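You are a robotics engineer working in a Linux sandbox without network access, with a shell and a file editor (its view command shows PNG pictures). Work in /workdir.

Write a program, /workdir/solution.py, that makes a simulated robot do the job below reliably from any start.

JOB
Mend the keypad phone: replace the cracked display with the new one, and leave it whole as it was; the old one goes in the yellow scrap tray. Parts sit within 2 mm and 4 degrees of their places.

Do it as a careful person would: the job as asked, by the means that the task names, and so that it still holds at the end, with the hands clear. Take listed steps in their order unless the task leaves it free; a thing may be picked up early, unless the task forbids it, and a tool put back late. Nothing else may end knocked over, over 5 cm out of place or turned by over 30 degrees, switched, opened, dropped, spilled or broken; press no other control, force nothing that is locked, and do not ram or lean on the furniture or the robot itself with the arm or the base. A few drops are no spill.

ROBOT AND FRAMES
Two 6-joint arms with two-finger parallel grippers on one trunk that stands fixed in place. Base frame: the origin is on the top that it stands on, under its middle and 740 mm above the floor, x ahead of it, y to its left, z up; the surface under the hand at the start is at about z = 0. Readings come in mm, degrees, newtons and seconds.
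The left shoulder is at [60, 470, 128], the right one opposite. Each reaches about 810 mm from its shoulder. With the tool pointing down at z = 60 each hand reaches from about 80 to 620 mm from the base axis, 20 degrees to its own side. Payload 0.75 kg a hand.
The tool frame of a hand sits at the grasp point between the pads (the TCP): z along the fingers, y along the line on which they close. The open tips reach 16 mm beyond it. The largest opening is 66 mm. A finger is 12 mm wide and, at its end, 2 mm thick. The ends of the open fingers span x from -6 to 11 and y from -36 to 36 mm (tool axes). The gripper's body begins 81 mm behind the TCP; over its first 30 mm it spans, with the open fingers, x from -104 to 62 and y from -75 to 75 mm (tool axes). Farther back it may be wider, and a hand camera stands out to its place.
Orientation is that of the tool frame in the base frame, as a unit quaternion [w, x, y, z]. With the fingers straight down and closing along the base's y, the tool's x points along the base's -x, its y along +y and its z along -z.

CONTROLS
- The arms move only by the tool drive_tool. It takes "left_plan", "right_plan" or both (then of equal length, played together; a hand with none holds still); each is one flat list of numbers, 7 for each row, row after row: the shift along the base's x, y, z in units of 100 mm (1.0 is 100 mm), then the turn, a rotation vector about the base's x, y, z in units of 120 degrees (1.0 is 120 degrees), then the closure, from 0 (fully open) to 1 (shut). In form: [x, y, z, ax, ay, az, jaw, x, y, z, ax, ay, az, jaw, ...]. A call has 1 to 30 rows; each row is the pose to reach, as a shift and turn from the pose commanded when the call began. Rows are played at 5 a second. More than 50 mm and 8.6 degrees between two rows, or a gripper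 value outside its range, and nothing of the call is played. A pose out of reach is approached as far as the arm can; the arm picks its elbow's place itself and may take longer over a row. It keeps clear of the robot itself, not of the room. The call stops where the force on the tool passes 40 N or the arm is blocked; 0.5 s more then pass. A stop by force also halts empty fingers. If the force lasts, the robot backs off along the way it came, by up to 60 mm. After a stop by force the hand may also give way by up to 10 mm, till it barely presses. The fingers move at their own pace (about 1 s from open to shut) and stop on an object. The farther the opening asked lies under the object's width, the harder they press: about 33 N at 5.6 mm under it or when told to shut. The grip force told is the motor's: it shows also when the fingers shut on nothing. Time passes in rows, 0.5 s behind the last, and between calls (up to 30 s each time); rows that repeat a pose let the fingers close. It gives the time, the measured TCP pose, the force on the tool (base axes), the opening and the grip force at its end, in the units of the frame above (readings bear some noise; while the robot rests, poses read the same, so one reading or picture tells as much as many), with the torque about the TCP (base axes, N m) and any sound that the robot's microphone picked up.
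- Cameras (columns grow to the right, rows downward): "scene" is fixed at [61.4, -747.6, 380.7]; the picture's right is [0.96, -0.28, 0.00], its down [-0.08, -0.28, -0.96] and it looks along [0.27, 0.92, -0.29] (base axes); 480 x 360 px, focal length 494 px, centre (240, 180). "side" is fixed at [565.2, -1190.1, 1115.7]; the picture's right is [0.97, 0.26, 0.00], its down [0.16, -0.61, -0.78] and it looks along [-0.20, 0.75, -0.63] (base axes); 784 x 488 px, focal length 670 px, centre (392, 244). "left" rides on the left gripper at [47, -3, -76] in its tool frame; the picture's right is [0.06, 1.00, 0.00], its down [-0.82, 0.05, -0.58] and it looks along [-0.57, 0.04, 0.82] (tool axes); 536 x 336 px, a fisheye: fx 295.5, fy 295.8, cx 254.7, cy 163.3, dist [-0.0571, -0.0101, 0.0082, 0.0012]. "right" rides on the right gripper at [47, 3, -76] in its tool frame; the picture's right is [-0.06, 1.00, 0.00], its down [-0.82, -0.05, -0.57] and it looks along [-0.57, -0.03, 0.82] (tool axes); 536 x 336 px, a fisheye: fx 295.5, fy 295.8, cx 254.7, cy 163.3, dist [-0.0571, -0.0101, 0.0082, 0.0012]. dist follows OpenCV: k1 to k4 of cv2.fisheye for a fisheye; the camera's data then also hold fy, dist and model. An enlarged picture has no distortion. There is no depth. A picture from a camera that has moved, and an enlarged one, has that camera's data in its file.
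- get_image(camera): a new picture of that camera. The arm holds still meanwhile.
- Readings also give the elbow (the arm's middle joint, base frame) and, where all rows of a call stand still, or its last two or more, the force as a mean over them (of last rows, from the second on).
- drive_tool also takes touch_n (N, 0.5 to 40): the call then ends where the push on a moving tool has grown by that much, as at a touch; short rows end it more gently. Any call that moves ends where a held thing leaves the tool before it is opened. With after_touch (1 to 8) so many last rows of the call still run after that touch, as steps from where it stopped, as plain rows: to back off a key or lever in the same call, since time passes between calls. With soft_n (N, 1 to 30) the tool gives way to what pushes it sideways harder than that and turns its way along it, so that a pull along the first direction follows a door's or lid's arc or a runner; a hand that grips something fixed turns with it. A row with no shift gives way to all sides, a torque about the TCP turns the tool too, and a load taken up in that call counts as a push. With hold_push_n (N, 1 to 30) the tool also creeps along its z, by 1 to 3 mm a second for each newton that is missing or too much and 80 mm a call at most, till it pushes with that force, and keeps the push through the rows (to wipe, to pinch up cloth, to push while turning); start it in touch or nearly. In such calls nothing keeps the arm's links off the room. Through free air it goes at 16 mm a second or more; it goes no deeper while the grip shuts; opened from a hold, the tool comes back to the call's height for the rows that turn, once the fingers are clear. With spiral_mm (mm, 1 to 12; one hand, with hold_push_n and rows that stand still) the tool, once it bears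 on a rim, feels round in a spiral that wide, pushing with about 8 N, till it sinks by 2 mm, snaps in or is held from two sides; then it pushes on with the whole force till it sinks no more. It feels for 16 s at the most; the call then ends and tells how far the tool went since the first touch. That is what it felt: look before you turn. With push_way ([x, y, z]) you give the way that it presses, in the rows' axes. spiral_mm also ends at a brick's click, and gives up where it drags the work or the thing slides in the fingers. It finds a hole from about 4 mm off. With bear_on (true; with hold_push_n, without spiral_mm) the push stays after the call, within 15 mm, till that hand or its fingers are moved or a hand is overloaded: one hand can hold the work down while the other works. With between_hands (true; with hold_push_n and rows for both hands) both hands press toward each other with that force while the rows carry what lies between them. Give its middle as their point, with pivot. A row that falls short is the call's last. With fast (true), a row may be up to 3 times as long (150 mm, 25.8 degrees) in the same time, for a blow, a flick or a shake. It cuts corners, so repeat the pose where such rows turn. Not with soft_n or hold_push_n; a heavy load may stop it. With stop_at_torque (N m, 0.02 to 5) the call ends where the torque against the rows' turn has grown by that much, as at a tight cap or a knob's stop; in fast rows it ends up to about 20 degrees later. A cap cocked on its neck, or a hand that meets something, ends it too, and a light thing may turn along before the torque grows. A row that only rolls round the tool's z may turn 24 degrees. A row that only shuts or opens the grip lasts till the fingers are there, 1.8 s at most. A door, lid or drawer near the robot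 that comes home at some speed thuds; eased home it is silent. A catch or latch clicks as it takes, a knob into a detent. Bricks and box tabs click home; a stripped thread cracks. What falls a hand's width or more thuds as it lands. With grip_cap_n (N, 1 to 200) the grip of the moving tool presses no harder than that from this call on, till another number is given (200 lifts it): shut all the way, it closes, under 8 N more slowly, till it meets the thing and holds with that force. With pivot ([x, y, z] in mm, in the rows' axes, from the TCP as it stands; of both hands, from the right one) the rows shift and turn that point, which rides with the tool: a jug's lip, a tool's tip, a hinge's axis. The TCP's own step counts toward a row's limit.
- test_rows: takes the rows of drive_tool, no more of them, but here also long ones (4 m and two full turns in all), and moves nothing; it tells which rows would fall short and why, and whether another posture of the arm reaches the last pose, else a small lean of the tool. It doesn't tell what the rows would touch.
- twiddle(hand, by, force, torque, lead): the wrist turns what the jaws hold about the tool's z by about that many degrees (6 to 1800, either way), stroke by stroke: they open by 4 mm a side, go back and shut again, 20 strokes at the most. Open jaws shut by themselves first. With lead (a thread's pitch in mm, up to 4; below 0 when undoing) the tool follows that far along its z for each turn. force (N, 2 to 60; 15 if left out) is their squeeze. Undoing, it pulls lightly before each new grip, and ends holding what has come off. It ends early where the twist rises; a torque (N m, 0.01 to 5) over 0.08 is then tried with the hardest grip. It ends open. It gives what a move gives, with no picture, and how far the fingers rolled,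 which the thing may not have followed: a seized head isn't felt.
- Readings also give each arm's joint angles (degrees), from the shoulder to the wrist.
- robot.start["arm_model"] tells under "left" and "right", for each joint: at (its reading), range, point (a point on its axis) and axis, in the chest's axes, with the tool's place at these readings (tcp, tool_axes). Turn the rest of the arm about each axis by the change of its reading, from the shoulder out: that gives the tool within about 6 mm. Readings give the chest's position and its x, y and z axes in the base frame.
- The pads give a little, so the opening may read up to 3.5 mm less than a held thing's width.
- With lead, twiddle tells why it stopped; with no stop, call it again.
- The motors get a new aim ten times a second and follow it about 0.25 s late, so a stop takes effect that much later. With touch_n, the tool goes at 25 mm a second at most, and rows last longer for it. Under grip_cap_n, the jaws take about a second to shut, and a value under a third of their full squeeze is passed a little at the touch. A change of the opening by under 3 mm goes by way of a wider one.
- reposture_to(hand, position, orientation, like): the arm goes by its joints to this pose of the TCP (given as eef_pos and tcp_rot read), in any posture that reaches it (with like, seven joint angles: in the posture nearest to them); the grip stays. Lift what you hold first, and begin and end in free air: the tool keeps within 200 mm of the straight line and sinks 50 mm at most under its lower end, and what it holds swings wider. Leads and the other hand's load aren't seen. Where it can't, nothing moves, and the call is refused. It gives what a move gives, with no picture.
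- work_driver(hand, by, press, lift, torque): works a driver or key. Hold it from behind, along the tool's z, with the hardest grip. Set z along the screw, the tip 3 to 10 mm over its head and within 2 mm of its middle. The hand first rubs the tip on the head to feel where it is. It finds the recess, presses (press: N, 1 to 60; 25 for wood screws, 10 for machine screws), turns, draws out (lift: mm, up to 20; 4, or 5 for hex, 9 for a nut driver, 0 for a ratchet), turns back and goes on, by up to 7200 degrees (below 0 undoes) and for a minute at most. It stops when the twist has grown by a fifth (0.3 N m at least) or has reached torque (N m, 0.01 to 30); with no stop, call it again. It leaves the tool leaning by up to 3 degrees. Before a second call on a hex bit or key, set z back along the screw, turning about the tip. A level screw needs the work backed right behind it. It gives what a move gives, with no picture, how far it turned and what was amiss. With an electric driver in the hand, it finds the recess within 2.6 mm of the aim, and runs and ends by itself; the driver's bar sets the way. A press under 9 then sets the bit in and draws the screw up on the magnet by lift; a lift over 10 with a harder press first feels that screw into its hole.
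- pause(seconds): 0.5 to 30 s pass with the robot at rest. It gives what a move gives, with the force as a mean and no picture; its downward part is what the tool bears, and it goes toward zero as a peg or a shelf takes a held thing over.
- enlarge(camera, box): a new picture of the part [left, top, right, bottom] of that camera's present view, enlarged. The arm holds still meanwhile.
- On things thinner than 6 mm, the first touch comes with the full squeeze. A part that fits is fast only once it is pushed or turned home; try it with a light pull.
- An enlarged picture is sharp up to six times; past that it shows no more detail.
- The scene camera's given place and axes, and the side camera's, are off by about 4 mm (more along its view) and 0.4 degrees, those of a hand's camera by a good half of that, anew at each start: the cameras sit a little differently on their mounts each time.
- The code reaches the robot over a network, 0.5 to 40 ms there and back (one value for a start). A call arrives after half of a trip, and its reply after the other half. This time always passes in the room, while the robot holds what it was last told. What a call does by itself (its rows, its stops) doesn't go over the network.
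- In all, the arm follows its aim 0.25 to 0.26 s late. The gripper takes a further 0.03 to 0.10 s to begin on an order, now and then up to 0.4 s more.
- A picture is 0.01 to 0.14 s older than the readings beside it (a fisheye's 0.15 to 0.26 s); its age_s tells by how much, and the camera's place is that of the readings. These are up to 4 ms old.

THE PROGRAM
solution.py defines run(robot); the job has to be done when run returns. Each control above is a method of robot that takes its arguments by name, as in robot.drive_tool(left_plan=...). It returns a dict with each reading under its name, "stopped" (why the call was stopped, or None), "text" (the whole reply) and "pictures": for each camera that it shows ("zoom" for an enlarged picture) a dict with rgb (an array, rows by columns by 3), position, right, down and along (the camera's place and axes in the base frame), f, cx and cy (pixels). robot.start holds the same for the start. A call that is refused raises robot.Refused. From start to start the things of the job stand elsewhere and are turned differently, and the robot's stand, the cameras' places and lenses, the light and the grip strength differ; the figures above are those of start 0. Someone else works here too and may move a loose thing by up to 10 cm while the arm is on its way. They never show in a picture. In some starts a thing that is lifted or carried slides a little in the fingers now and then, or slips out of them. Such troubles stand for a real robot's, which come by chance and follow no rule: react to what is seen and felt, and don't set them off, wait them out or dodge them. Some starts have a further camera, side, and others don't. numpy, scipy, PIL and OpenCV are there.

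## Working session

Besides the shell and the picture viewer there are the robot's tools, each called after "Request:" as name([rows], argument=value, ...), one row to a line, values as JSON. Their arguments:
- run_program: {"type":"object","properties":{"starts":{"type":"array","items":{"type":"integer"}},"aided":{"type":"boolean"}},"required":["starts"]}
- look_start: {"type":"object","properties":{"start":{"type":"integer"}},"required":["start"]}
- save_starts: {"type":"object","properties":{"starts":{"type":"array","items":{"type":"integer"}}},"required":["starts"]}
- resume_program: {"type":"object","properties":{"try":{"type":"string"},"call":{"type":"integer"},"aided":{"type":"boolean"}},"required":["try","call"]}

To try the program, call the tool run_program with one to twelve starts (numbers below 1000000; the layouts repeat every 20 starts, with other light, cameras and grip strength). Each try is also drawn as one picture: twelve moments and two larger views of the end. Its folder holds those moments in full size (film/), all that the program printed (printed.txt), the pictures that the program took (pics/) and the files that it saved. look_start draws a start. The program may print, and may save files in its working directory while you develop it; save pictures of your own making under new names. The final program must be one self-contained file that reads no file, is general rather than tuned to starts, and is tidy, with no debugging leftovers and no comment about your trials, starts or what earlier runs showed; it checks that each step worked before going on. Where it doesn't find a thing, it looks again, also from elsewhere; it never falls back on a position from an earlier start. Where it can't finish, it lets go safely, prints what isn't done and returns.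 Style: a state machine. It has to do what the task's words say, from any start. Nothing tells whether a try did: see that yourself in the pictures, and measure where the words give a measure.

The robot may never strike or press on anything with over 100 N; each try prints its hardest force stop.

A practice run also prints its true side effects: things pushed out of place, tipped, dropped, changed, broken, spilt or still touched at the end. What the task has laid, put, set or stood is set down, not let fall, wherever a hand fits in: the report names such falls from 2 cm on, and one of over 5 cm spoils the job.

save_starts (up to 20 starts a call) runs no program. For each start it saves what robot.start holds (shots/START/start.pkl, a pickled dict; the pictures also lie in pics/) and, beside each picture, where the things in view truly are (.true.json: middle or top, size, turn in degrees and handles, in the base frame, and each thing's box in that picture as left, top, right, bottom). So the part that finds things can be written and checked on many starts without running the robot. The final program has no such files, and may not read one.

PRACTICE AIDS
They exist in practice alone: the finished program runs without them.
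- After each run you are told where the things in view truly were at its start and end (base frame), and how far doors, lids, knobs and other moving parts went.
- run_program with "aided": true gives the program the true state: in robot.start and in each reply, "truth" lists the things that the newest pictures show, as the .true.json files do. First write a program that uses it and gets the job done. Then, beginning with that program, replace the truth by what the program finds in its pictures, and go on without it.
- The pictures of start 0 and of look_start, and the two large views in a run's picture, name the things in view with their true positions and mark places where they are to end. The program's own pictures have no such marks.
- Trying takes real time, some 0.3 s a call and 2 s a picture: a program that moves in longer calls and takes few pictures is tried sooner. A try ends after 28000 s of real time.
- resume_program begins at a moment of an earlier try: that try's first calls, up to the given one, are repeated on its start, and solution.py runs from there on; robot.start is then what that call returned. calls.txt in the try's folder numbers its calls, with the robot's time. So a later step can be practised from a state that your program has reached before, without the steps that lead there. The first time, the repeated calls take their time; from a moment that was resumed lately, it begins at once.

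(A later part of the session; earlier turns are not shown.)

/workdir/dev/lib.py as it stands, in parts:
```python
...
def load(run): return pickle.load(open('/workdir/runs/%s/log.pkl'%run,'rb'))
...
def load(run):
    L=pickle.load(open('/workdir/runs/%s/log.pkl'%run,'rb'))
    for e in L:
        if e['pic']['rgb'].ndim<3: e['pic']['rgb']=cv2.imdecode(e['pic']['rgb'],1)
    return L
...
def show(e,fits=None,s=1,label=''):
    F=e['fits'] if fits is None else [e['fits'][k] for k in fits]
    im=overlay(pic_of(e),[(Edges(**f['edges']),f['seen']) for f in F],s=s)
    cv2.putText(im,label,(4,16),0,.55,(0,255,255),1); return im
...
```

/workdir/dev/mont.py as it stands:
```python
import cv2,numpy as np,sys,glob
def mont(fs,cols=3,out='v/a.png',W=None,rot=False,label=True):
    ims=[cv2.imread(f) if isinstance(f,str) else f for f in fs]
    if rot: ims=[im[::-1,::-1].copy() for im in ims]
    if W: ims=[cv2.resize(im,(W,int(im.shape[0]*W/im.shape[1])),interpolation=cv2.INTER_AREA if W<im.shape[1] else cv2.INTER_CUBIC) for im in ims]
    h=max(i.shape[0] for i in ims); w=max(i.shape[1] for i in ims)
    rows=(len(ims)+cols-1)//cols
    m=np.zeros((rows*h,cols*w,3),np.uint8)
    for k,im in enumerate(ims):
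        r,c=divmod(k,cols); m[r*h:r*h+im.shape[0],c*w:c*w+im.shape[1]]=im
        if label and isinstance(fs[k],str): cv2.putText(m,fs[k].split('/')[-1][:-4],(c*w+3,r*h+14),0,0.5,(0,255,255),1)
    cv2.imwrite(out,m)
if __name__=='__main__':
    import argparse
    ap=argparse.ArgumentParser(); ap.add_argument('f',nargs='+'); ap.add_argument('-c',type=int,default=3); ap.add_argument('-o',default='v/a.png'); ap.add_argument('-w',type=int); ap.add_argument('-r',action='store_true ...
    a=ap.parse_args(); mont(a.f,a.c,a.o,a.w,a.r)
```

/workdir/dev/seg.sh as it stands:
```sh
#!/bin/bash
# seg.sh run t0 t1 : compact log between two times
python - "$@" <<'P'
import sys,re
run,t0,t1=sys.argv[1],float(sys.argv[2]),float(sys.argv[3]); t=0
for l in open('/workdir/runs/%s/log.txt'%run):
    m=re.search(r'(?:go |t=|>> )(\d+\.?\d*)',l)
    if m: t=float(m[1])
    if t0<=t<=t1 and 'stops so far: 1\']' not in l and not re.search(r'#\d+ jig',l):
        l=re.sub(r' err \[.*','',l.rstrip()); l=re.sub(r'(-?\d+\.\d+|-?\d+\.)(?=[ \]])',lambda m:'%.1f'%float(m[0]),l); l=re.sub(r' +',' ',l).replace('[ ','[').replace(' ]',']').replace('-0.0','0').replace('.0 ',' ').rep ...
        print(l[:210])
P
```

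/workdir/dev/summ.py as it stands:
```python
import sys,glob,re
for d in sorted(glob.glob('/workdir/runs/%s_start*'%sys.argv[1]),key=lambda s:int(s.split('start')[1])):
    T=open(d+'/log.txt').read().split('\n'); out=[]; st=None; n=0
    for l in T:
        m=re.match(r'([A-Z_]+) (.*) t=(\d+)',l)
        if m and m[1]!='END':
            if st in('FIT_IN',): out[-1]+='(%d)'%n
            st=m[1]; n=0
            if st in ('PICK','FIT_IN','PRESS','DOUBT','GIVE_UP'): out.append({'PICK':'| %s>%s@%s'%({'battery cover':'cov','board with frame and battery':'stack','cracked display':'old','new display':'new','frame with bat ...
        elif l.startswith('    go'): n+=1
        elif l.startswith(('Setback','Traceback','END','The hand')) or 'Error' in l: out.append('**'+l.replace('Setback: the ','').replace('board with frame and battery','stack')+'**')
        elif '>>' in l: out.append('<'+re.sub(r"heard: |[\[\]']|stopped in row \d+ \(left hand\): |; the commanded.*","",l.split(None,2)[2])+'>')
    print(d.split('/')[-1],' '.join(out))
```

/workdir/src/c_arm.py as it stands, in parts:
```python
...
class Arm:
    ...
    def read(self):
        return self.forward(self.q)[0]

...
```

Request:
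run_program(starts=[39,54,22,41,44,45,48,50,52,57], aided=true)

```text
start 39: the program ran to its end; ended at 359 s after 212 calls; force stops 0; side effects: none; picture: runs/027_start39/film.png
truly, at the start (base frame, mm): new display middle [233.0, 170.0, 14.0], turned -90.0 degrees; front shell middle [263.0, -20.0, 24.0], turned -90.0 degrees; battery cover middle [263.0, -20.0, 29.0], turned -90.0 degrees; yellow scrap tray top [368.0, 195.0, 4.0], turned 90.0 degrees; leaflet middle [564.0, -70.0, 133.0], turned -83.0 degrees; scrap tray middle [368.0, 195.0, 12.0], turned -90.0 degrees; wide camera middle [335.0, -435.0, 15.0], turned -90.0 degrees; loudspeaker middle [279.0, -435.0, 15.0], turned -90.0 degrees; card reader middle [391.0, -435.0, 15.0], turned -90.0 degrees; headphone socket middle [223.0, -435.0, 16.0], turned -90.0 degrees; zoom camera middle [335.0, -493.0, 15.0], turned -90.0 degrees
truly, at the end (base frame, mm): new display middle [263.0, 6.0, 24.0], turned -90.0 degrees; front shell middle [263.0, -20.0, 24.0], turned -90.0 degrees; battery cover middle [263.0, -20.0, 29.0], turned -90.0 degrees; cracked display middle [368.0, 195.0, 6.0], turned -90.0 degrees; yellow scrap tray top [368.0, 195.0, 4.0], turned 90.0 degrees; scrap tray middle [368.0, 195.0, 12.0], turned -90.0 degrees; wide camera middle [335.0, -435.0, 15.0], turned -90.0 degrees; loudspeaker middle [279.0, -435.0, 15.0], turned -90.0 degrees; card reader middle [391.0, -435.0, 15.0], turned -90.0 degrees; headphone socket middle [223.0, -435.0, 16.0], turned -90.0 degrees; zoom camera middle [335.0, -493.0, 15.0], turned -90.0 degrees; vibration motor middle [279.0, -493.0, 15.0], turned -90.0 degrees; camera bezel middle [391.0, -493.0, 15.0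], turned -90.0 degrees; small parts board middle [316.0, -493.0, 7.0], turned -90.0 degrees; earpiece middle [223.0, -493.0, 15.0], turned -90.0 degrees; chip shield middle [335.0, -551.0, 15.0], turned -90.0 degrees
END t=359 steps left 0, pictures 59

start 54: the program ran to its end; ended at 333 s after 199 calls; force stops 0; side effects: none; picture: runs/027_start54/film.png
truly, at the start (base frame, mm): new display middle [233.0, 170.0, 14.0], turned -90.0 degrees; front shell middle [263.0, -20.0, 24.0], turned -90.0 degrees; battery cover middle [263.0, -20.0, 29.0], turned -90.0 degrees; yellow scrap tray top [368.0, 195.0, 4.0], turned 90.0 degrees; scrap tray middle [368.0, 195.0, 12.0], turned -90.0 degrees; leaflet middle [581.0, 83.0, 133.0], turned -85.0 degrees; wide camera middle [335.0, -435.0, 15.0], turned -90.0 degrees; card reader middle [391.0, -435.0, 15.0], turned -90.0 degrees; loudspeaker middle [279.0, -435.0, 15.0], turned -90.0 degrees; headphone socket middle [223.0, -435.0, 16.0], turned -90.0 degrees; zoom camera middle [335.0, -493.0, 15.0], turned -90.0 degrees; camera bezel middle [391.0, -493.0, 15.0], turned -90.0 degrees; vibration motor middle [279.0, -493.0, 15.0], turned -90.0 degrees; small parts board middle [316.0, -493.0, 7.0], turned -90.0 degrees
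truly, at the end (base frame, mm): new display middle [263.0, 6.0, 24.0], turned -90.0 degrees; front shell middle [263.0, -20.0, 24.0], turned -90.0 degrees; battery cover middle [263.0, -20.0, 29.0], turned -90.0 degrees; cracked display middle [367.0, 195.0, 6.0], turned -90.0 degrees; yellow scrap tray top [368.0, 195.0, 4.0], turned 90.0 degrees; scrap tray middle [368.0, 195.0, 12.0], turned -90.0 degrees; leaflet middle [581.0, 83.0, 133.0], turned -85.0 degrees; wide camera middle [335.0, -435.0, 15.0], turned -90.0 degrees; loudspeaker middle [279.0, -435.0, 15.0], turned -90.0 degrees; card reader middle [391.0, -435.0, 15.0], turned -90.0 degrees; headphone socket middle [223.0, -435.0, 16.0], turned -90.0 degrees; zoom camera middle [335.0, -493.0, 15.0], turned -90.0 degrees; vibration motor middle [279.0, -493.0, 15.0], turned -90.0 degrees; camera bezel middle [391.0, -493.0, 15.0], turned -90.0 degrees; small parts board middle [316.0, -493.0, 7.0], turned -90.0 degrees; earpiece middle [223.0, -493.0, 15.0], turned -90.0 degrees
END t=333 steps left 0, pictures 55

start 22: the program ran to its end; ended at 403 s after 216 calls; force stops 0; side effects: none; picture: runs/027_start22/film.png
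truly, at the start (base frame, mm): new display middle [283.0, 270.0, 14.0], turned -90.0 degrees; battery cover middle [313.0, 80.0, 29.0], turned -90.0 degrees; yellow scrap tray top [418.0, 295.0, 4.0], turned 90.0 degrees; chip shield middle [385.0, -451.0, 15.0], turned -90.0 degrees; port board middle [329.0, -451.0, 15.0], turned -90.0 degrees; speaker cover middle [453.0, -451.0, 9.0], turned -90.0 degrees; zoom camera middle [385.0, -393.0, 15.0], turned -90.0 degrees; camera bezel middle [441.0, -393.0, 15.0], turned -90.0 degrees; vibration motor middle [329.0, -393.0, 15.0], turned -90.0 degrees; small parts board middle [366.0, -393.0, 7.0], turned -90.0 degrees; selfie camera middle [273.0, -451.0, 15.0], turned -90.0 degrees; wide camera middle [385.0, -335.0, 15.0], turned -90.0 degrees; earpiece middle [273.0, -393.0, 15.0], turned -90.0 degrees; card reader middle [441.0, -335.0, 15.0], turned -90.0 degrees; loudspeaker middle [329.0, -335.0, 15.0], turned -90.0 degrees; headphone socket middle [273.0, -335.0, 16.0], turned -90.0 degrees
truly, at the end (base frame, mm): new display middle [313.0, 106.0, 24.0], turned -90.0 degrees; front shell middle [313.0, 80.0, 24.0], turned -90.0 degrees; battery cover middle [313.0, 80.0, 29.0], turned -90.0 degrees; cracked display middle [423.0, 293.0, 6.0], turned -90.0 degrees; yellow scrap tray top [423.0, 294.0, 4.0], turned 90.0 degrees; scrap tray middle [423.0, 294.0, 12.0], turned -90.0 degrees; loudspeaker middle [329.0, -335.0, 15.0], turned -90.0 degrees; headphone socket middle [273.0, -335.0, 16.0], turned -90.0 degrees; leaflet middle [608.0, 137.0, 133.0], turned -84.0 degrees; wide camera middle [385.0, -335.0, 15.0], turned -90.0 degrees; vibration motor middle [329.0, -393.0, 15.0], turned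 -90.0 degrees; earpiece middle [273.0, -393.0, 15.0], turned -90.0 degrees; zoom camera middle [385.0, -393.0, 15.0], turned -90.0 degrees; small parts board middle [366.0, -393.0, 7.0], turned -90.0 degrees; card reader middle [441.0, -335.0, 15.0], turned -90.0 degrees; port board middle [329.0, -451.0, 15.0], turned -90.0 degrees
END t=403 steps left 0, pictures 56

start 41: the program ran to its end; ended at 379 s after 222 calls; force stops 0; side effects: none; picture: runs/027_start41/film.png
truly, at the start (base frame, mm): new display middle [233.0, 170.0, 14.0], turned -90.0 degrees; front shell middle [263.0, -20.0, 24.0], turned -90.0 degrees; battery cover middle [263.0, -20.0, 29.0], turned -90.0 degrees; yellow scrap tray top [368.0, 195.0, 4.0], turned 90.0 degrees; scrap tray middle [368.0, 195.0, 12.0], turned -90.0 degrees; leaflet middle [572.0, -68.0, 133.0], turned -84.0 degrees; wide camera middle [335.0, -435.0, 15.0], turned -90.0 degrees; card reader middle [391.0, -435.0, 15.0], turned -90.0 degrees; loudspeaker middle [279.0, -435.0, 15.0], turned -90.0 degrees
truly, at the end (base frame, mm): new display middle [263.0, 6.0, 24.0], turned -90.0 degrees; front shell middle [263.0, -20.0, 24.0], turned -90.0 degrees; battery cover middle [263.0, -20.0, 29.0], turned -90.0 degrees; cracked display middle [368.0, 194.0, 6.0], turned -90.0 degrees; yellow scrap tray top [367.0, 195.0, 4.0], turned 90.0 degrees; scrap tray middle [367.0, 195.0, 12.0], turned -90.0 degrees; wide camera middle [335.0, -435.0, 15.0], turned -90.0 degrees; loudspeaker middle [279.0, -435.0, 15.0], turned -90.0 degrees; card reader middle [391.0, -435.0, 15.0], turned -90.0 degrees; headphone socket middle [223.0, -435.0, 16.0], turned -90.0 degrees; zoom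 camera middle [335.0, -493.0, 15.0], turned -90.0 degrees; vibration motor middle [279.0, -493.0, 15.0], turned -90.0 degrees; camera bezel middle [391.0, -493.0, 15.0], turned -90.0 degrees; small parts board middle [316.0, -493.0, 7.0], turned -90.0 degrees; earpiece middle [223.0, -493.0, 15.0], turned -90.0 degrees; chip shield middle [335.0, -551.0, 15.0], turned -90.0 degrees
END t=379 steps left 0, pictures 60

start 44: the program ran to its end; ended at 317 s after 183 calls; force stops 0; side effects: none; picture: runs/027_start44/film.png
truly, at the start (base frame, mm): new display middle [183.0, 220.0, 14.0], turned -90.0 degrees; front shell middle [213.0, 30.0, 24.0], turned -90.0 degrees; battery cover middle [213.0, 30.0, 29.0], turned -90.0 degrees; yellow scrap tray top [318.0, 245.0, 4.0], turned 90.0 degrees; leaflet middle [518.0, 71.0, 133.0], turned -89.0 degrees; scrap tray middle [318.0, 245.0, 12.0], turned -90.0 degrees; wide camera middle [285.0, -385.0, 15.0], turned -90.0 degrees; loudspeaker middle [229.0, -385.0, 15.0], turned -90.0 degrees; card reader middle [341.0, -385.0, 15.0], turned -90.0 degrees
truly, at the end (base frame, mm): new display middle [213.0, 56.0, 24.0], turned -90.0 degrees; front shell middle [213.0, 30.0, 24.0], turned -90.0 degrees; battery cover middle [213.0, 30.0, 29.0], turned -90.0 degrees; cracked display middle [317.0, 244.0, 6.0], turned -90.0 degrees; yellow scrap tray top [318.0, 245.0, 4.0], turned 90.0 degrees; scrap tray middle [318.0, 245.0, 12.0], turned -90.0 degrees; card reader middle [341.0, -385.0, 15.0], turned -90.0 degrees; wide camera middle [285.0, -385.0, 15.0], turned -90.0 degrees; loudspeaker middle [229.0, -385.0, 15.0], turned -90.0 degrees; camera bezel middle [341.0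, -443.0, 15.0], turned -90.0 degrees; zoom camera middle [285.0, -443.0, 15.0], turned -90.0 degrees; leaflet middle [518.0, 71.0, 133.0], turned -89.0 degrees; vibration motor middle [229.0, -443.0, 15.0], turned -90.0 degrees; small parts board middle [266.0, -443.0, 7.0], turned -90.0 degrees; headphone socket middle [173.0, -385.0, 16.0], turned -90.0 degrees; chip shield middle [285.0, -501.0, 15.0], turned -90.0 degrees
END t=317 steps left 0, pictures 46

start 45: the program ran to its end; ended at 337 s after 199 calls; force stops 0; side effects: none; picture: runs/027_start45/film.png
truly, at the start (base frame, mm): new display middle [233.0, 170.0, 14.0], turned -90.0 degrees; front shell middle [263.0, -20.0, 24.0], turned -90.0 degrees; battery cover middle [263.0, -20.0, 29.0], turned -90.0 degrees; yellow scrap tray top [368.0, 195.0, 4.0], turned 90.0 degrees; scrap tray middle [368.0, 195.0, 12.0], turned -90.0 degrees; leaflet middle [581.0, 19.0, 133.0], turned -91.0 degrees; wide camera middle [335.0, -435.0, 15.0], turned -90.0 degrees; loudspeaker middle [279.0, -435.0, 15.0], turned -90.0 degrees; card reader middle [391.0, -435.0, 15.0], turned -90.0 degrees; headphone socket middle [223.0, -435.0, 16.0], turned -90.0 degrees; zoom camera middle [335.0, -493.0, 15.0], turned -90.0 degrees; vibration motor middle [279.0, -493.0, 15.0], turned -90.0 degrees; camera bezel middle [391.0, -493.0, 15.0], turned -90.0 degrees; small parts board middle [316.0, -493.0, 7.0], turned -90.0 degrees; earpiece middle [223.0, -493.0, 15.0], turned -90.0 degrees
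truly, at the end (base frame, mm): new display middle [263.0, 6.0, 24.0], turned -90.0 degrees; front shell middle [263.0, -20.0, 24.0], turned -90.0 degrees; battery cover middle [263.0, -20.0, 29.0], turned -90.0 degrees; cracked display middle [369.0, 193.0, 6.0], turned -90.0 degrees; yellow scrap tray top [368.0, 195.0, 4.0], turned 90.0 degrees; scrap tray middle [368.0, 195.0, 12.0], turned -90.0 degrees; wide camera middle [335.0, -435.0, 15.0], turned -90.0 degrees; loudspeaker middle [279.0, -435.0, 15.0], turned -90.0 degrees; card reader middle [391.0, -435.0, 15.0], turned -90.0 degrees; headphone socket middle [223.0, -435.0, 16.0], turned -90.0 degrees; leaflet middle [581.0, 19.0, 133.0], turned -91.0 degrees; zoom camera middle [335.0, -493.0, 15.0], turned -90.0 degrees; vibration motor middle [279.0, -493.0, 15.0], turned -90.0 degrees; camera bezel middle [391.0, -493.0, 15.0], turned -90.0 degrees; small parts board middle [316.0, -493.0, 7.0], turned -90.0 degrees; earpiece middle [223.0, -493.0, 15.0], turned -90.0 degrees
END t=337 steps left 0, pictures 53

start 48: the program ran to its end; ended at 724 s after 453 calls; force stops 0; side effects: none; picture: runs/027_start48/film.png
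truly, at the start (base frame, mm): new display middle [283.0, 170.0, 14.0], turned -90.0 degrees; front shell middle [313.0, -20.0, 24.0], turned -90.0 degrees; battery cover middle [313.0, -20.0, 29.0], turned -90.0 degrees; yellow scrap tray top [418.0, 195.0, 4.0], turned 90.0 degrees; scrap tray middle [418.0, 195.0, 12.0], turned -90.0 degrees; leaflet middle [638.0, 88.0, 133.0], turned -91.0 degrees; loudspeaker middle [329.0, -435.0, 15.0], turned -90.0 degrees; headphone socket middle [273.0, -435.0, 16.0], turned -90.0 degrees; wide camera middle [385.0, -435.0, 15.0], turned -90.0 degrees; card reader middle [441.0, -435.0, 15.0], turned -90.0 degrees; vibration motor middle [329.0, -493.0, 15.0], turned -90.0 degrees; earpiece middle [273.0, -493.0, 15.0], turned -90.0 degrees; zoom camera middle [385.0, -493.0, 15.0], turned -90.0 degrees; small parts board middle [366.0, -493.0, 7.0], turned -90.0 degrees
truly, at the end (base frame, mm): new display middle [283.0, 170.0, 14.0], turned -90.0 degrees; keypad middle [313.0, -45.0, 24.0], turned -90.0 degrees; circuit board middle [209.0, -20.0, 3.0], turned 0.0 degrees; block battery middle [229.0, -20.0, 5.0], turned -1.0 degrees; front shell middle [313.0, -20.0, 24.0], turned -90.0 degrees; battery frame middle [227.0, -20.0, 3.0], turned -1.0 degrees; battery cover middle [209.0, 49.0, 7.0], turned 0.0 degrees; cracked display middle [427.0, 176.0, 6.0], turned -90.0 degrees; yellow scrap tray top [421.0, 193.0, 4.0], turned 90.0 degrees; scrap tray middle [421.0, 193.0, 12.0], turned -90.0 degrees; leaflet middle [638.0, 88.0, 133.0], turned -91.0 degrees; loudspeaker middle [329.0, -435.0, 15.0], turned -90.0 degrees; headphone socket middle [273.0, -435.0, 16.0], turned -90.0 degrees; wide camera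 middle [385.0, -435.0, 15.0], turned -90.0 degrees; vibration motor middle [329.0, -493.0, 15.0], turned -90.0 degrees; earpiece middle [273.0, -493.0, 15.0], turned -90.0 degrees
Not done: the cracked display is not known to be in the scrap tray.
Not done: the new display is not fitted.
Not done: the board with frame and battery is not fitted.
Not done: the battery cover is not fitted.
END t=724 steps left 4, pictures 114

start 50: the program ran to its end; ended at 326 s after 188 calls; force stops 0; side effects: none; picture: runs/027_start50/film.png
truly, at the start (base frame, mm): new display middle [233.0, 170.0, 14.0], turned -90.0 degrees; front shell middle [263.0, -20.0, 24.0], turned -90.0 degrees; battery cover middle [263.0, -20.0, 29.0], turned -90.0 degrees; yellow scrap tray top [368.0, 195.0, 4.0], turned 90.0 degrees; scrap tray middle [368.0, 195.0, 12.0], turned -90.0 degrees; leaflet middle [550.0, -40.0, 133.0], turned -88.0 degrees; wide camera middle [335.0, -435.0, 15.0], turned -90.0 degrees; card reader middle [391.0, -435.0, 15.0], turned -90.0 degrees; loudspeaker middle [279.0, -435.0, 15.0], turned -90.0 degrees; headphone socket middle [223.0, -435.0, 16.0], turned -90.0 degrees
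truly, at the end (base frame, mm): new display middle [263.0, 6.0, 24.0], turned -90.0 degrees; front shell middle [263.0, -20.0, 24.0], turned -90.0 degrees; battery cover middle [263.0, -20.0, 29.0], turned -90.0 degrees; cracked display middle [368.0, 194.0, 6.0], turned -90.0 degrees; yellow scrap tray top [368.0, 195.0, 4.0], turned 90.0 degrees; scrap tray middle [368.0, 195.0, 12.0], turned -90.0 degrees; wide camera middle [335.0, -435.0, 15.0], turned -90.0 degrees; loudspeaker middle [279.0, -435.0, 15.0], turned -90.0 degrees; card reader middle [391.0, -435.0, 15.0], turned -90.0 degrees; headphone socket middle [223.0, -435.0, 16.0], turned -90.0 degrees; zoom camera middle [335.0, -493.0, 15.0], turned -90.0 degrees; vibration motor middle [279.0, -493.0, 15.0], turned -90.0 degrees; camera bezel middle [391.0, -493.0, 15.0], turned -90.0 degrees; small parts board middle [316.0, -493.0, 7.0], turned -90.0 degrees; earpiece middle [223.0, -493.0, 15.0], turned -90.0 degrees; leaflet middle [550.0, -40.0, 133.0], turned -88.0 degrees
END t=326 steps left 0, pictures 49

start 52: the program ran to its end; ended at 334 s after 193 calls; force stops 0; side effects: none; picture: runs/027_start52/film.png
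truly, at the start (base frame, mm): new display middle [233.0, 170.0, 14.0], turned -90.0 degrees; front shell middle [263.0, -20.0, 24.0], turned -90.0 degrees; battery cover middle [263.0, -20.0, 29.0], turned -90.0 degrees; yellow scrap tray top [368.0, 195.0, 4.0], turned 90.0 degrees; scrap tray middle [368.0, 195.0, 12.0], turned -90.0 degrees; leaflet middle [561.0, 31.0, 133.0], turned -89.0 degrees; wide camera middle [335.0, -435.0, 15.0], turned -90.0 degrees; card reader middle [391.0, -435.0, 15.0], turned -90.0 degrees; loudspeaker middle [279.0, -435.0, 15.0], turned -90.0 degrees; headphone socket middle [223.0, -435.0, 16.0], turned -90.0 degrees; zoom camera middle [335.0, -493.0, 15.0], turned -90.0 degrees; camera bezel middle [391.0, -493.0, 15.0], turned -90.0 degrees; vibration motor middle [279.0, -493.0, 15.0], turned -90.0 degrees
truly, at the end (base frame, mm): new display middle [263.0, 6.0, 24.0], turned -90.0 degrees; front shell middle [263.0, -20.0, 24.0], turned -90.0 degrees; battery cover middle [263.0, -20.0, 29.0], turned -90.0 degrees; cracked display middle [368.0, 194.0, 6.0], turned -90.0 degrees; yellow scrap tray top [368.0, 195.0, 4.0], turned 90.0 degrees; scrap tray middle [368.0, 195.0, 12.0], turned -90.0 degrees; leaflet middle [561.0, 31.0, 133.0], turned -89.0 degrees; wide camera middle [335.0, -435.0, 15.0], turned -90.0 degrees; loudspeaker middle [279.0, -435.0, 15.0], turned -90.0 degrees; card reader middle [391.0, -435.0, 15.0], turned -90.0 degrees; headphone socket middle [223.0, -435.0, 16.0], turned -90.0 degrees; zoom camera middle [335.0, -493.0, 15.0], turned -90.0 degrees; vibration motor middle [279.0, -493.0, 15.0], turned -90.0 degrees; camera bezel middle [391.0, -493.0, 15.0], turned -90.0 degrees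; small parts board middle [316.0, -493.0, 7.0], turned -90.0 degrees; earpiece middle [223.0, -493.0, 15.0], turned -90.0 degrees
END t=334 steps left 0, pictures 51

start 57: the program ran to its end; ended at 324 s after 183 calls; force stops 0; side effects: none; picture: runs/027_start57/film.png
truly, at the start (base frame, mm): new display middle [233.0, 170.0, 14.0], turned -90.0 degrees; front shell middle [263.0, -20.0, 24.0], turned -90.0 degrees; battery cover middle [263.0, -20.0, 29.0], turned -90.0 degrees; yellow scrap tray top [368.0, 195.0, 4.0], turned 90.0 degrees; scrap tray middle [368.0, 195.0, 12.0], turned -90.0 degrees; leaflet middle [576.0, -78.0, 133.0], turned -85.0 degrees; wide camera middle [335.0, -435.0, 15.0], turned -90.0 degrees; card reader middle [391.0, -435.0, 15.0], turned -90.0 degrees; loudspeaker middle [279.0, -435.0, 15.0], turned -90.0 degrees; headphone socket middle [223.0, -435.0, 16.0], turned -90.0 degrees
truly, at the end (base frame, mm): new display middle [263.0, 6.0, 24.0], turned -90.0 degrees; front shell middle [263.0, -20.0, 24.0], turned -90.0 degrees; battery cover middle [263.0, -20.0, 29.0], turned -90.0 degrees; cracked display middle [368.0, 195.0, 6.0], turned -90.0 degrees; yellow scrap tray top [368.0, 195.0, 4.0], turned 90.0 degrees; scrap tray middle [368.0, 195.0, 12.0], turned -90.0 degrees; wide camera middle [335.0, -435.0, 15.0], turned -90.0 degrees; loudspeaker middle [279.0, -435.0, 15.0], turned -90.0 degrees; card reader middle [391.0, -435.0, 15.0], turned -90.0 degrees; headphone socket middle [223.0, -435.0, 16.0], turned -90.0 degrees; zoom camera middle [335.0, -493.0, 15.0], turned -90.0 degrees; vibration motor middle [279.0, -493.0, 15.0], turned -90.0 degrees; camera bezel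 middle [391.0, -493.0, 15.0], turned -90.0 degrees; small parts board middle [316.0, -493.0, 7.0], turned -90.0 degrees; earpiece middle [223.0, -493.0, 15.0], turned -90.0 degrees; chip shield middle [335.0, -551.0, 15.0], turned -90.0 degrees
END t=324 steps left 0, pictures 47
```

```bash
cd /workdir && cp -r src src_027; python dev/summ.py 027 | cut -c1-1000; dev/seg.sh 027_start48 150 290 | cut -c1-170 | head -120
```

```text
027_start22 **jig could not be measured** **jig could not be measured** | cov>a@96 <pop> | stack>a@143 <pop> | old>s@200 | new>h@250 fit_in(4) | stack>h@283 fit_in <snap>(4) | cov>h@326 fit_in(8) <snap> <pop> press <snap> **END t=403 steps left 0, pictures 56**
027_start39 | cov>a@42 <pop> | stack>a@89 <pop> | old>s@159 | new>h@212 fit_in(6) | stack>h@257 fit_in <snap>(6) | cov>h@304 fit_in(8) <snap> **END t=359 steps left 0, pictures 59**
027_start41 | cov>a@42 <pop> | stack>a@90 **fingers did not close on the stack** | stack>a@116 <pop> | old>s@184 | new>h@232 fit_in(4) | stack>h@271 fit_in <snap>(4) | cov>h@315 fit_in <snap>(13) **END t=379 steps left 0, pictures 60**
027_start44 | cov>a@37 <pop> | stack>a@87 <pop> | old>s@142 | new>h@190 fit_in(4) | stack>h@224 fit_in(4) <snap> | cov>h@268 fit_in(4) <snap> **END t=317 steps left 0, pictures 46**
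027_start45 | cov>a@42 <pop> | stack>a@89 <pop> | old>s@149 | new>h@196 fit_in(5) | stack>h@237 fit_in <snap>(6) | cov>h@283 fit_in(6) <snap> **END t=337 steps left 0, pictures 53**
027_start48 | cov>a@37 <pop> | stack>a@90 <pop> | old>s@155 **cracked display does not lie in its place** | old>s@197 **cracked display does not lie in its place** | old>s@243 **cracked display does not lie in its place** | old>s@279 **cracked display does not lie in its place** | old>s@315 **cracked display does not lie in its place** | old>s@355 **cracked display does not lie in its place** | old>s@392 **cracked display does not lie in its place** | old>s@429 **cracked display does not lie in its place** | old>s@465 **cracked display does not lie in its place** | old>s@502 **cracked display does not lie in its place** | old>s@538 **cracked display does not lie in its place** | old>s@574 **cracked display does not lie in its place** | old>s@611 **cracked display does not lie in its place** | old>s@649 **cracked display does not lie in its place** | old>s@690 **cracked display does not lie in its place** give_up **END t=724 steps left 4, pictures 114**
027_start50 | cov>a@41 <pop> | stack>a@89 <pop> | old>s@145 | new>h@193 fit_in(5) | stack>h@232 fit_in <snap>(5) | cov>h@277 fit_in(4) <snap> **END t=326 steps left 0, pictures 49**
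027_start52 | cov>a@42 <pop> | stack>a@88 <pop> | old>s@149 | new>h@199 fit_in(4) | stack>h@239 fit_in <snap>(5) | cov>h@282 fit_in(5) <snap> **END t=334 steps left 0, pictures 51**
027_start54 | cov>a@38 <pop> | stack>a@85 <pop> | old>s@141 | new>h@187 fit_in(7) | stack>h@230 fit_in <snap>(7) | cov>h@279 fit_in(7) <snap> **END t=333 steps left 0, pictures 55**
027_start57 | cov>a@41 <pop> | stack>a@89 <pop> | old>s@146 | new>h@192 fit_in(4) | stack>h@231 fit_in <snap>(4) | cov>h@275 fit_in(4) <snap> **END t=324 steps left 0, pictures 47**
 go 154.6 [0 30 58] miss [0.3 -0.3 -0.9 0.1 0.1 0.2] F [-1.5 4.7 -1] w 65.6
 #21 cracked d n161 s1 at [0 25.9 22 0.2 -0.2 0]
 T: new display [-30, 190, 14] y0 t0; circuit board [-104, 0, 3] y90 t0; block battery [-84, 0, 5] y89 t0; battery frame [-86, 0, 3] y89 t0; battery cover [-104, 69, 7] y
PICK cracked display scrap t=155
 go 158.2 [0 25.9 33.2] miss [0.5 0.6 -0.1 0.1 0 0] F [-0.1 0.5 0.9] w 43.9
 #22 cracked d n161 s1 at [0 25.9 22.1 0.2 -0.3 0]
 go 160.7 [0 25.9 19.9] miss [0.5 -0.6 2.1 -0.2 -0.2 -0.4] F [0.6 0.6 4.6] w 43.9
 go 162.5 [0 25.9 16.9] miss [0.7 -0.7 5 -0.4 -0.1 -0.2] F [1.3 0.1 11] w 43.9
 go 166.4 [-0.2 24.7 35.8] miss [0.2 0 -0.6 0 0 -0.1] F [1.4 -1.7 -2.3] w 34.0
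 #23 cracked d n139 s1 at [0.1 25.7 35.4 0.2 -0.2 0.2]
 T: new display [-30, 190, 14] y0 t0; circuit board [-104, 0, 3] y90 t0; block battery [-84, 0, 5] y89 t0; battery frame [-86, 0, 3] y89 t0; battery cover [-104, 69, 7] y
LAY cracked display scrap t=166
 go 167.9 [0.2 25 35.8] miss [1 0.2 -0.2 0 -0.4 0] F [-0.9 1.2 -1.9] w 34.0
 go 172.1 [110.7 197.2 35.8] miss [-0.6 0 -0.9 0.1 0 -0.2] F [-1.2 0.8 -0.7] w 34.0
 #24 cracked d n138 s1 at [110.2 198.2 35.1 0 -0.1 -0.2]
 go 174.3 [110.7 197.2 15.8] miss [-0.1 -0.1 0.6 0.1 0.2 0.2] F [-0.8 0.5 0.8] w 34.0
 go 176.6 [110.7 197.2 1.9] miss [0.6 -0.3 2.3 -0.1 -0.1 0] F [-0.1 -0.8 6.2] w 34.0
 go 178.4 [110.7 197.2 -1.1] miss [0.8 -0.4 5.3 -0.2 -0.2 0] F [-1.8 0.8 9.4] w 34.0
 go 183.5 [111.4 196.9 29.5] miss [0.3 -0.3 0.1 -0.1 0 -0.2] F [1 -0.6 -1.7] w 44.2
CHECK cracked display scrap t=184
 go 187.2 [111.6 196.7 58] miss [-0.2 -0.6 -0.2 0 0.1 -0.2] F [-0.1 -0.8 -1.9] w 66.0
 go 188.9 [110.4 202.5 58] miss [3 1.2 0.3 -0.1 -0.2 0.3] F [4.1 -2.4 -0.4] w 66.0
 #25 cracked d n161 s1 at [110.6 198.1 3.9 -0.2 -0.1 0]
 T: new display [-30, 190, 14] y0 t0; battery cover [-104, 69, 7] y90 t0; cracked display [111, 199, 6] y0 t0; scrap tray [105, 215, 12] y0 t0
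Setback: the cracked display does not lie in its place
RECOVER cracked display scrap t=189
PLAN cracked display scrap t=189
FIND_GOAL cracked display scrap t=189
 go 192.5 [108 245.1 58] miss [1.4 0.8 0.5 -0.1 -0.1 -0.3] F [3.5 -1.9 0.3] w 66.0
 #26 scrap tra n94 s0.7 at [110.7 196.8 -15.4 0.2 0.3 179.9]
 #26 scrap tra* n94 s0.7 at [110.7 196.8 -15.4 0.2 0.2 179.9]
 #26 scrap tra n94 s0.7 at [110.7 196.8 -15.4 0.2 0.2 179.9]
FIND_PART cracked display scrap t=192
 go 196.7 [110.6 202.1 58] miss [-0.1 0.6 -0.4 0 0 0.3] F [-3.8 2.9 -0.5] w 66.0
 #27 cracked d n161 s1 at [110.8 198.1 4 -0.2 -0.2 -0.1]
 T: new display [-30, 190, 14] y0 t0; battery cover [-104, 69, 7] y90 t0; cracked display [111, 199, 6] y0 t0; scrap tray [105, 215, 12] y0 t0
PICK cracked display scrap t=197
 go 200.8 [110.8 198.1 16.9] miss [0.7 0.8 0.5 -0.1 -0.2 0] F [0.5 0 1.7] w 43.9
 #28 cracked d n160 s1 at [110.8 198.2 4 0.1 -0.3 0]
 go 203.2 [110.8 198.2 5.1] miss [-0.6 -0.2 0.9 0.1 -0.1 0.1] F [0.3 0.9 0.8] w 43.9
 go 205.1 [110.2 198 16.9] miss [0.6 -0.6 0.6 -0.1 -0.1 -0.1] F [1.2 -1.9 -1.6] w 43.9
 #29 cracked d n158 s1 at [110.9 198.2 4.2 0.1 -0.3 -0.1]
 go 207.5 [110.9 198.2 4.7] miss [0.2 1.6 -0.5 0.1 0 0.1] F [-0.8 0.6 1.8] w 43.9
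 go 209.6 [111 199.8 17.1] miss [-0.1 -0.2 0.3 0.1 0.1 -0.1] F [0.3 -0.4 -2.7] w 43.9
 #30 cracked d n161 s1 at [110.7 198.2 4 0.1 -0.4 -0.1]
 go 211.9 [110.7 198.2 5.1] miss [-0.3 -0.3 0.4 0.1 -0.1 -0.1] F [1 -0.4 1.5] w 43.9
 go 215.7 [110.3 197.9 19.2] miss [-0.1 -0.3 -0.2 0.1 0.1 0.1] F [0.1 -0.4 -2.7] w 33.7
 #31 cracked d n138 s1 at [110.3 198.3 18 0.2 0 0]
 T: new display [-30, 190, 14] y0 t0; battery cover [-104, 69, 7] y90 t0; cracked display [110, 199, 20] y0 t0; scrap tray [105, 215, 12] y0 t0
LAY cracked display scrap t=216
 go 217.9 [110.3 197.7 37] miss [0.2 -0.1 -0.9 0.3 0.1 -0.1] F [0.7 0.9 -1.2] w 33.7
 go 219.3 [110.7 196.1 37] miss [0.7 1.1 -0.2 0.2 0 0] F [-0.8 1 -0.6] w 33.7
 #32 cracked d n137 s1 at [111.3 198 35.8 0.2 0.1 0]
 go 221.5 [110.7 196.1 17] miss [-0.1 0 -0.6 -0.1 0.2 0] F [0.6 -0.2 1.4] w 33.7
 go 223.6 [110.7 196.1 3] miss [0.3 -0.6 2.3 -0.2 0.2 -0.1] F [0.4 0 8.1] w 33.7
 go 225.4 [110.7 196.1 0] miss [0.8 -0.8 5.2 -0.1 -0.1 0] F [-0.5 1 11.9] w 33.7
 go 230.3 [112 194.7 30.4] miss [0.1 -0.1 -0.2 -0.1 0 -0.1] F [0.8 -0.8 -2.9] w 43.9
CHECK cracked display scrap t=230
 go 234 [112.4 194.4 58] miss [-0.8 0.5 0 0.2 0.1 -0.1] F [-0.8 0.1 -1.8] w 66.0
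 go 235.5 [111.2 200.1 58] miss [0.5 0.3 -0.7 0.2 0 -0.1] F [4.4 -3.4 -0.3] w 66.0
 #33 cracked d n161 s1 at [110.8 196 3.6 -0.1 -0.1 0.1]
 T: new display [-30, 190, 14] y0 t0; battery cover [-104, 69, 7] y90 t0; cracked display [111, 197, 6] y0 t0; scrap tray [105, 215, 12] y0 t0
Setback: the cracked display does not lie in its place
RECOVER cracked display scrap t=236
PLAN cracked display scrap t=236
FIND_GOAL cracked display scrap t=236
 go 239.1 [108 243.7 58] miss [0.4 0.4 0.4 0 -0.2 -0.3] F [3 -2.3 -0.3] w 66.0
 #34 scrap tra n97 s0.7 at [111.1 197.1 -14.9 -0.2 -0.2 -180]
 #34 scrap tra* n97 s0.7 at [111.1 197.2 -14.8 -0.2 -0.3 -180]
 #34 scrap tra n97 s0.7 at [111.1 197.1 -14.9 -0.2 -0.2 -180]
FIND_PART cracked display scrap t=239
 go 243.2 [110.8 200 58] miss [-0.9 0.2 -0.8 0 -0.1 0.2] F [-4 3.7 -0.2] w 66.0
 #35 cracked d n161 s1 at [111.2 196.2 3.9 -0.1 -0.1 0]
 T: new display [-30, 190, 14] y0 t0; battery cover [-104, 69, 7] y90 t0; cracked display [111, 197, 6] y0 t0; scrap tray [105, 215, 12] y0 t0
PICK cracked display scrap t=243
 go 247.1 [111.2 196.2 16.8] miss [-1.3 -0.2 -0.7 0.2 -0.1 0.1] F [0.1 0.1 0.6] w 43.9
 #36 cracked d n160 s1 at [111.1 196.1 4.1 0.1 -0.3 0.2]
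 go 249.3 [111.1 196.1 5.2] miss [0 0.4 0.7 0.1 0 -0.1] F [0.3 -0.3 1] w 43.9
 go 253 [111.5 196.3 18.8] miss [0.1 -0.1 1.8 -0.2 0 -0.1] F [2.4 -1.8 -1.5] w 34.0
 #37 cracked d n137 s1 at [111.7 195.9 19.8 -0.1 -0.4 0.1]
 T: new display [-30, 190, 14] y0 t0; battery cover [-104, 69, 7] y90 t0; cracked display [112, 197, 22] y0 t0; scrap tray [105, 215, 12] y0 t0
LAY cracked display scrap t=253
 go 255.2 [111.6 196.2 36.7] miss [0.1 0.7 0 0.1 -0.3 -0.2] F [0.8 0.2 -1.3] w 34.0
 go 256.6 [111.1 197.5 36.7] miss [0.4 1.1 -0.1 0.1 0 -0.1] F [3.7 -3.8 -0.2] w 34.0
 #38 cracked d n136 s1 at [111.4 198.3 35.9 0.2 0.1 -0.2]
 go 258.8 [111 197.4 16.7] miss [-0.1 0.2 0 0.1 -0.1 0.1] F [0 -0.3 1.1] w 33.7
 go 261.1 [111 197.4 2.7] miss [0.2 0.1 2.3 0.1 -0.1 -0.1] F [-0.8 -0.1 5.5] w 33.7
 go 262.9 [111 197.4 -0.3] miss [0.7 -0.1 5.3 0 -0.2 -0.2] F [-0.4 0.2 12.3] w 33.7
 go 267.8 [111.9 197.4 30.4] miss [0.3 -0.5 0.1 0 0.2 -0.1] F [0.7 -0.7 -2.1] w 43.9
CHECK cracked display scrap t=268
 go 271.3 [112 200.9 58] miss [0.8 0.4 0.2 0 0 -0.2] F [-0.4 -0.2 -1.9] w 66.0
 #39 cracked d n161 s1 at [111.7 196.6 3.9 -0.1 -0.2 -0.1]
 T: new display [-30, 190, 14] y0 t0; battery cover [-104, 69, 7] y90 t0; cracked display [112, 198, 6] y0 t0; scrap tray [106, 215, 12] y0 t0
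Setback: the cracked display does not lie in its place
RECOVER cracked display scrap t=271
PLAN cracked display scrap t=271
FIND_GOAL cracked display scrap t=271
 go 274.9 [108.3 244 58] miss [1.4 0.8 1.6 -0.1 -0.3 -0.5] F [4.3 -3 -1] w 66.0
 #40 scrap tra n98 s0.7 at [111.3 196.3 -15.1 -0.2 -0.3 -180]
 #40 scrap tra* n98 s0.7 at [111.3 196.3 -15.1 -0.2 -0.3 -180]
 #40 scrap tra n98 s0.7 at [111.3 196.3 -15.1 -0.2 -0.3 -180]
FIND_PART cracked display scrap t=275
 go 278.8 [111.7 200.6 58] miss [-0.2 0.2 -0.1 -0.1 -0.2 0.2] F [-2.1 2.2 0.4] w 66.0
 #41 cracked d n161 s1 at [111.9 196.6 3.9 -0.2 -0.1 -0.2]
 T: new display [-30, 190, 14] y0 t0; battery cover [-104, 69, 7] y90 t0; cracked display [112, 198, 6] y0 t0; scrap tray [106, 215, 12] y0 t0
PICK cracked display scrap t=279
 go 282.9 [111.9 196.6 16.8] miss [-1.6 -1.4 -0.7 -0.2 0 -0.4] F [0.5 -0.8 1.3] w 43.9
 #42 cracked d n161 s1 at [111.9 196.8 4.1 0.1 -0.4 -0.2]
 go 285.3 [111.9 196.8 5.2] miss [1.2 1.8 0.5 0.2 -0.1 0.2] F [0.4 -0.6 1.4] w 43.9
 go 289 [112.7 198.8 19.2] miss [0.1 0 -0.6 0.1 0 0.1] F [0.1 0.8 -2.1] w 34.0
 #43 cracked d n137 s1 at [112.8 196.9 17.8 0.2 -0.3 0.2]
 T: new display [-30, 190, 14] y0 t0; battery cover [-104, 69, 7] y90 t0; cracked display [113, 198, 20] y0 t0; scrap tray [106, 215, 12] y0 t0
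LAY cracked display scrap t=289
```

```bash
cd /workdir && grep -n "scrap tra[ *]" runs/027_start48/log.txt | grep -v "T:" | head -20 | cut -c1-110; for s in 22 39 41 44 45 50 52 54 57; do echo $s; grep "#.*scrap tra" runs/027_start$s/log.txt | tail -3 | cut -c1-110; done; python - <<'E'
exec(open('dev/lib.py').read())
ims=[]
for r in ('027_start48','027_start22','027_start45'):
    L=load(r)
    idx=[i for i,e in enumerate(L) if any(f['name']=='scrap tray' for f in e['fits'])][:3]
    for i in idx:
        k=[j for j,f in enumerate(L[i]['fits']) if f['name']=='scrap tray']; b=max(k,key=lambda j:L[i]['fits'][j]['found'])
        ims.append(show(L[i],[b],1,r+' #%d'%i))
mont(ims,3,W=520)
E
```

```text
106:      #18 scrap tra* n91 s0.88 at [ 107.75  209.16   -6.48    1.5     3.49 -179.63]
107:      #18 scrap tra n88 s0.86 at [ 115.39  206.6   -13.02   -1.77   -2.14 -179.86]
108:      #18 scrap tra* n91 s0.88 at [107.75 209.16  -6.48   2.23  -0.96   0.33]
109:      #18 scrap tra n88 s0.86 at [115.39 206.6  -13.03  -1.36   1.15   0.11]
110:      #18 scrap tra* n91 s0.88 at [107.74 209.16  -6.46   2.23  -0.96   0.32]
111:      #18 scrap tra n89 s0.87 at [115.39 206.6  -13.03  -1.37   1.13   0.12]
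112:      #18 scrap tra* n91 s0.88 at [ 107.74  209.16   -6.46    1.52    3.5  -179.64]
113:      #18 scrap tra n89 s0.87 at [ 115.39  206.6   -13.02   -1.77   -2.14 -179.86]
114:      #18 scrap tra* n77 s0.60 at [-116.98   37.95   -9.73    5.23   -0.06   86.45]
115:      #18 scrap tra n78 s0.60 at [-117.17   38.01   -9.53    5.95    0.46   86.05]
116:      #18 scrap tra* n77 s0.60 at [-116.98   37.95   -9.72    0.06    5.32  -93.44]
117:      #18 scrap tra n78 s0.60 at [-117.17   38.02   -9.52   -0.47    6.06  -93.81]
118:      #18 scrap tra* n68 s0.45 at [-30.87  52.07  11.55  -2.2   -7.32  90.15]
119:      #18 scrap tra n67 s0.44 at [-31.47  58.76  15.04  -0.18 -11.54  91.29]
120:      #18 scrap tra* n69 s0.45 at [-30.87  52.    11.51   7.2   -2.21 -89.67]
121:      #18 scrap tra n68 s0.45 at [-31.47  58.74  15.04  11.44  -0.2  -88.18]
123:      #19 scrap tra n90 s0.63 at [ 110.54  206.47  -15.6    -0.63    0.06 -179.97]
124:      #19 scrap tra* n92 s0.65 at [110.56 195.67 -15.62   0.37   0.06 179.97]
125:      #19 scrap tra n92 s0.65 at [110.56 195.64 -15.63   0.36   0.04 179.98]
127:      #20 scrap tra n96 s0.66 at [110.78 198.21 -14.57   0.37   0.17 179.99]
22
      #23 scrap tra n108 s0.79 at [108.21 212.69  -4.07  -0.18   6.67   0.11]
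      #24 scrap tra n134 s0.97 at [104.07 211.76   0.87  -0.18   0.15  -0.08]
      #54 scrap tra n130 s0.97 at [109.14 210.77   0.64  -0.21   0.12  -0.03]
39
      #22 scrap tra* n130 s0.97 at [ 103.73  214.56   -1.99   -0.68    0.59 -180.  ]
      #22 scrap tra n130 s0.97 at [ 103.73  214.56   -1.99   -0.68    0.59 -180.  ]
      #57 scrap tra n132 s0.97 at [103.23 213.81  -1.21   0.56  -0.51 179.89]
41
      #24 scrap tra* n130 s0.98 at [104.64 214.23  -0.46   0.25   0.06   0.05]
      #24 scrap tra n130 s0.98 at [104.64 214.23  -0.46   0.25   0.06   0.05]
      #58 scrap tra n130 s0.98 at [103.62 213.74  -0.43   0.3    0.12   0.04]
44
      #18 scrap tra n150 s0.99 at [103.14 214.01  -1.97   1.24  -0.79   0.18]
      #19 scrap tra n130 s0.97 at [102.12 214.78  -1.12   0.48   0.08   0.02]
      #44 scrap tra n132 s0.98 at [102.36 213.48  -0.92   0.3    0.03  -0.06]
45
      #19 scrap tra n125 s0.99 at [105.77 211.41  -1.51   0.31   0.06   0.1 ]
      #20 scrap tra n129 s0.97 at [105.16 213.3    1.25   0.23  -0.06   0.13]
      #51 scrap tra n129 s0.97 at [104.72 212.92   0.91   0.21  -0.09   0.12]
50
      #18 scrap tra n124 s0.99 at [104.61 212.49  -4.24   0.76   0.63 179.97]
      #19 scrap tra n129 s0.97 at [ 103.36  214.6    -0.69   -0.14    0.64 -179.99]
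      #47 scrap tra n130 s0.98 at [103.45 213.97  -0.71   0.04  -0.64 179.97]
52
      #19 scrap tra n131 s0.97 at [103.07 215.12  -1.55   1.     0.22   0.17]
      #20 scrap tra n129 s0.97 at [103.33 214.54  -1.57   0.51   0.33  -0.1 ]
      #49 scrap tra n131 s0.98 at [103.07 214.33  -1.33   0.16   0.31   0.05]
54
      #17 scrap tra n116 s0.97 at [106.3  213.76  -5.05  -0.1   -0.04   0.1 ]
      #18 scrap tra n130 s0.97 at [103.7  214.93  -0.93   0.66   0.01  -0.01]
      #53 scrap tra n130 s0.98 at [104.09 213.89  -0.5    0.43   0.    -0.03]
57
      #18 scrap tra n85 s0.64 at [105.78 232.81  -4.71   4.23  -1.38   0.41]
      #19 scrap tra n129 s0.98 at [104.73 214.08  -0.21   0.3    0.12   0.03]
      #45 scrap tra n129 s0.98 at [104.49 212.93  -0.26   0.16  -0.02   0.08]
```

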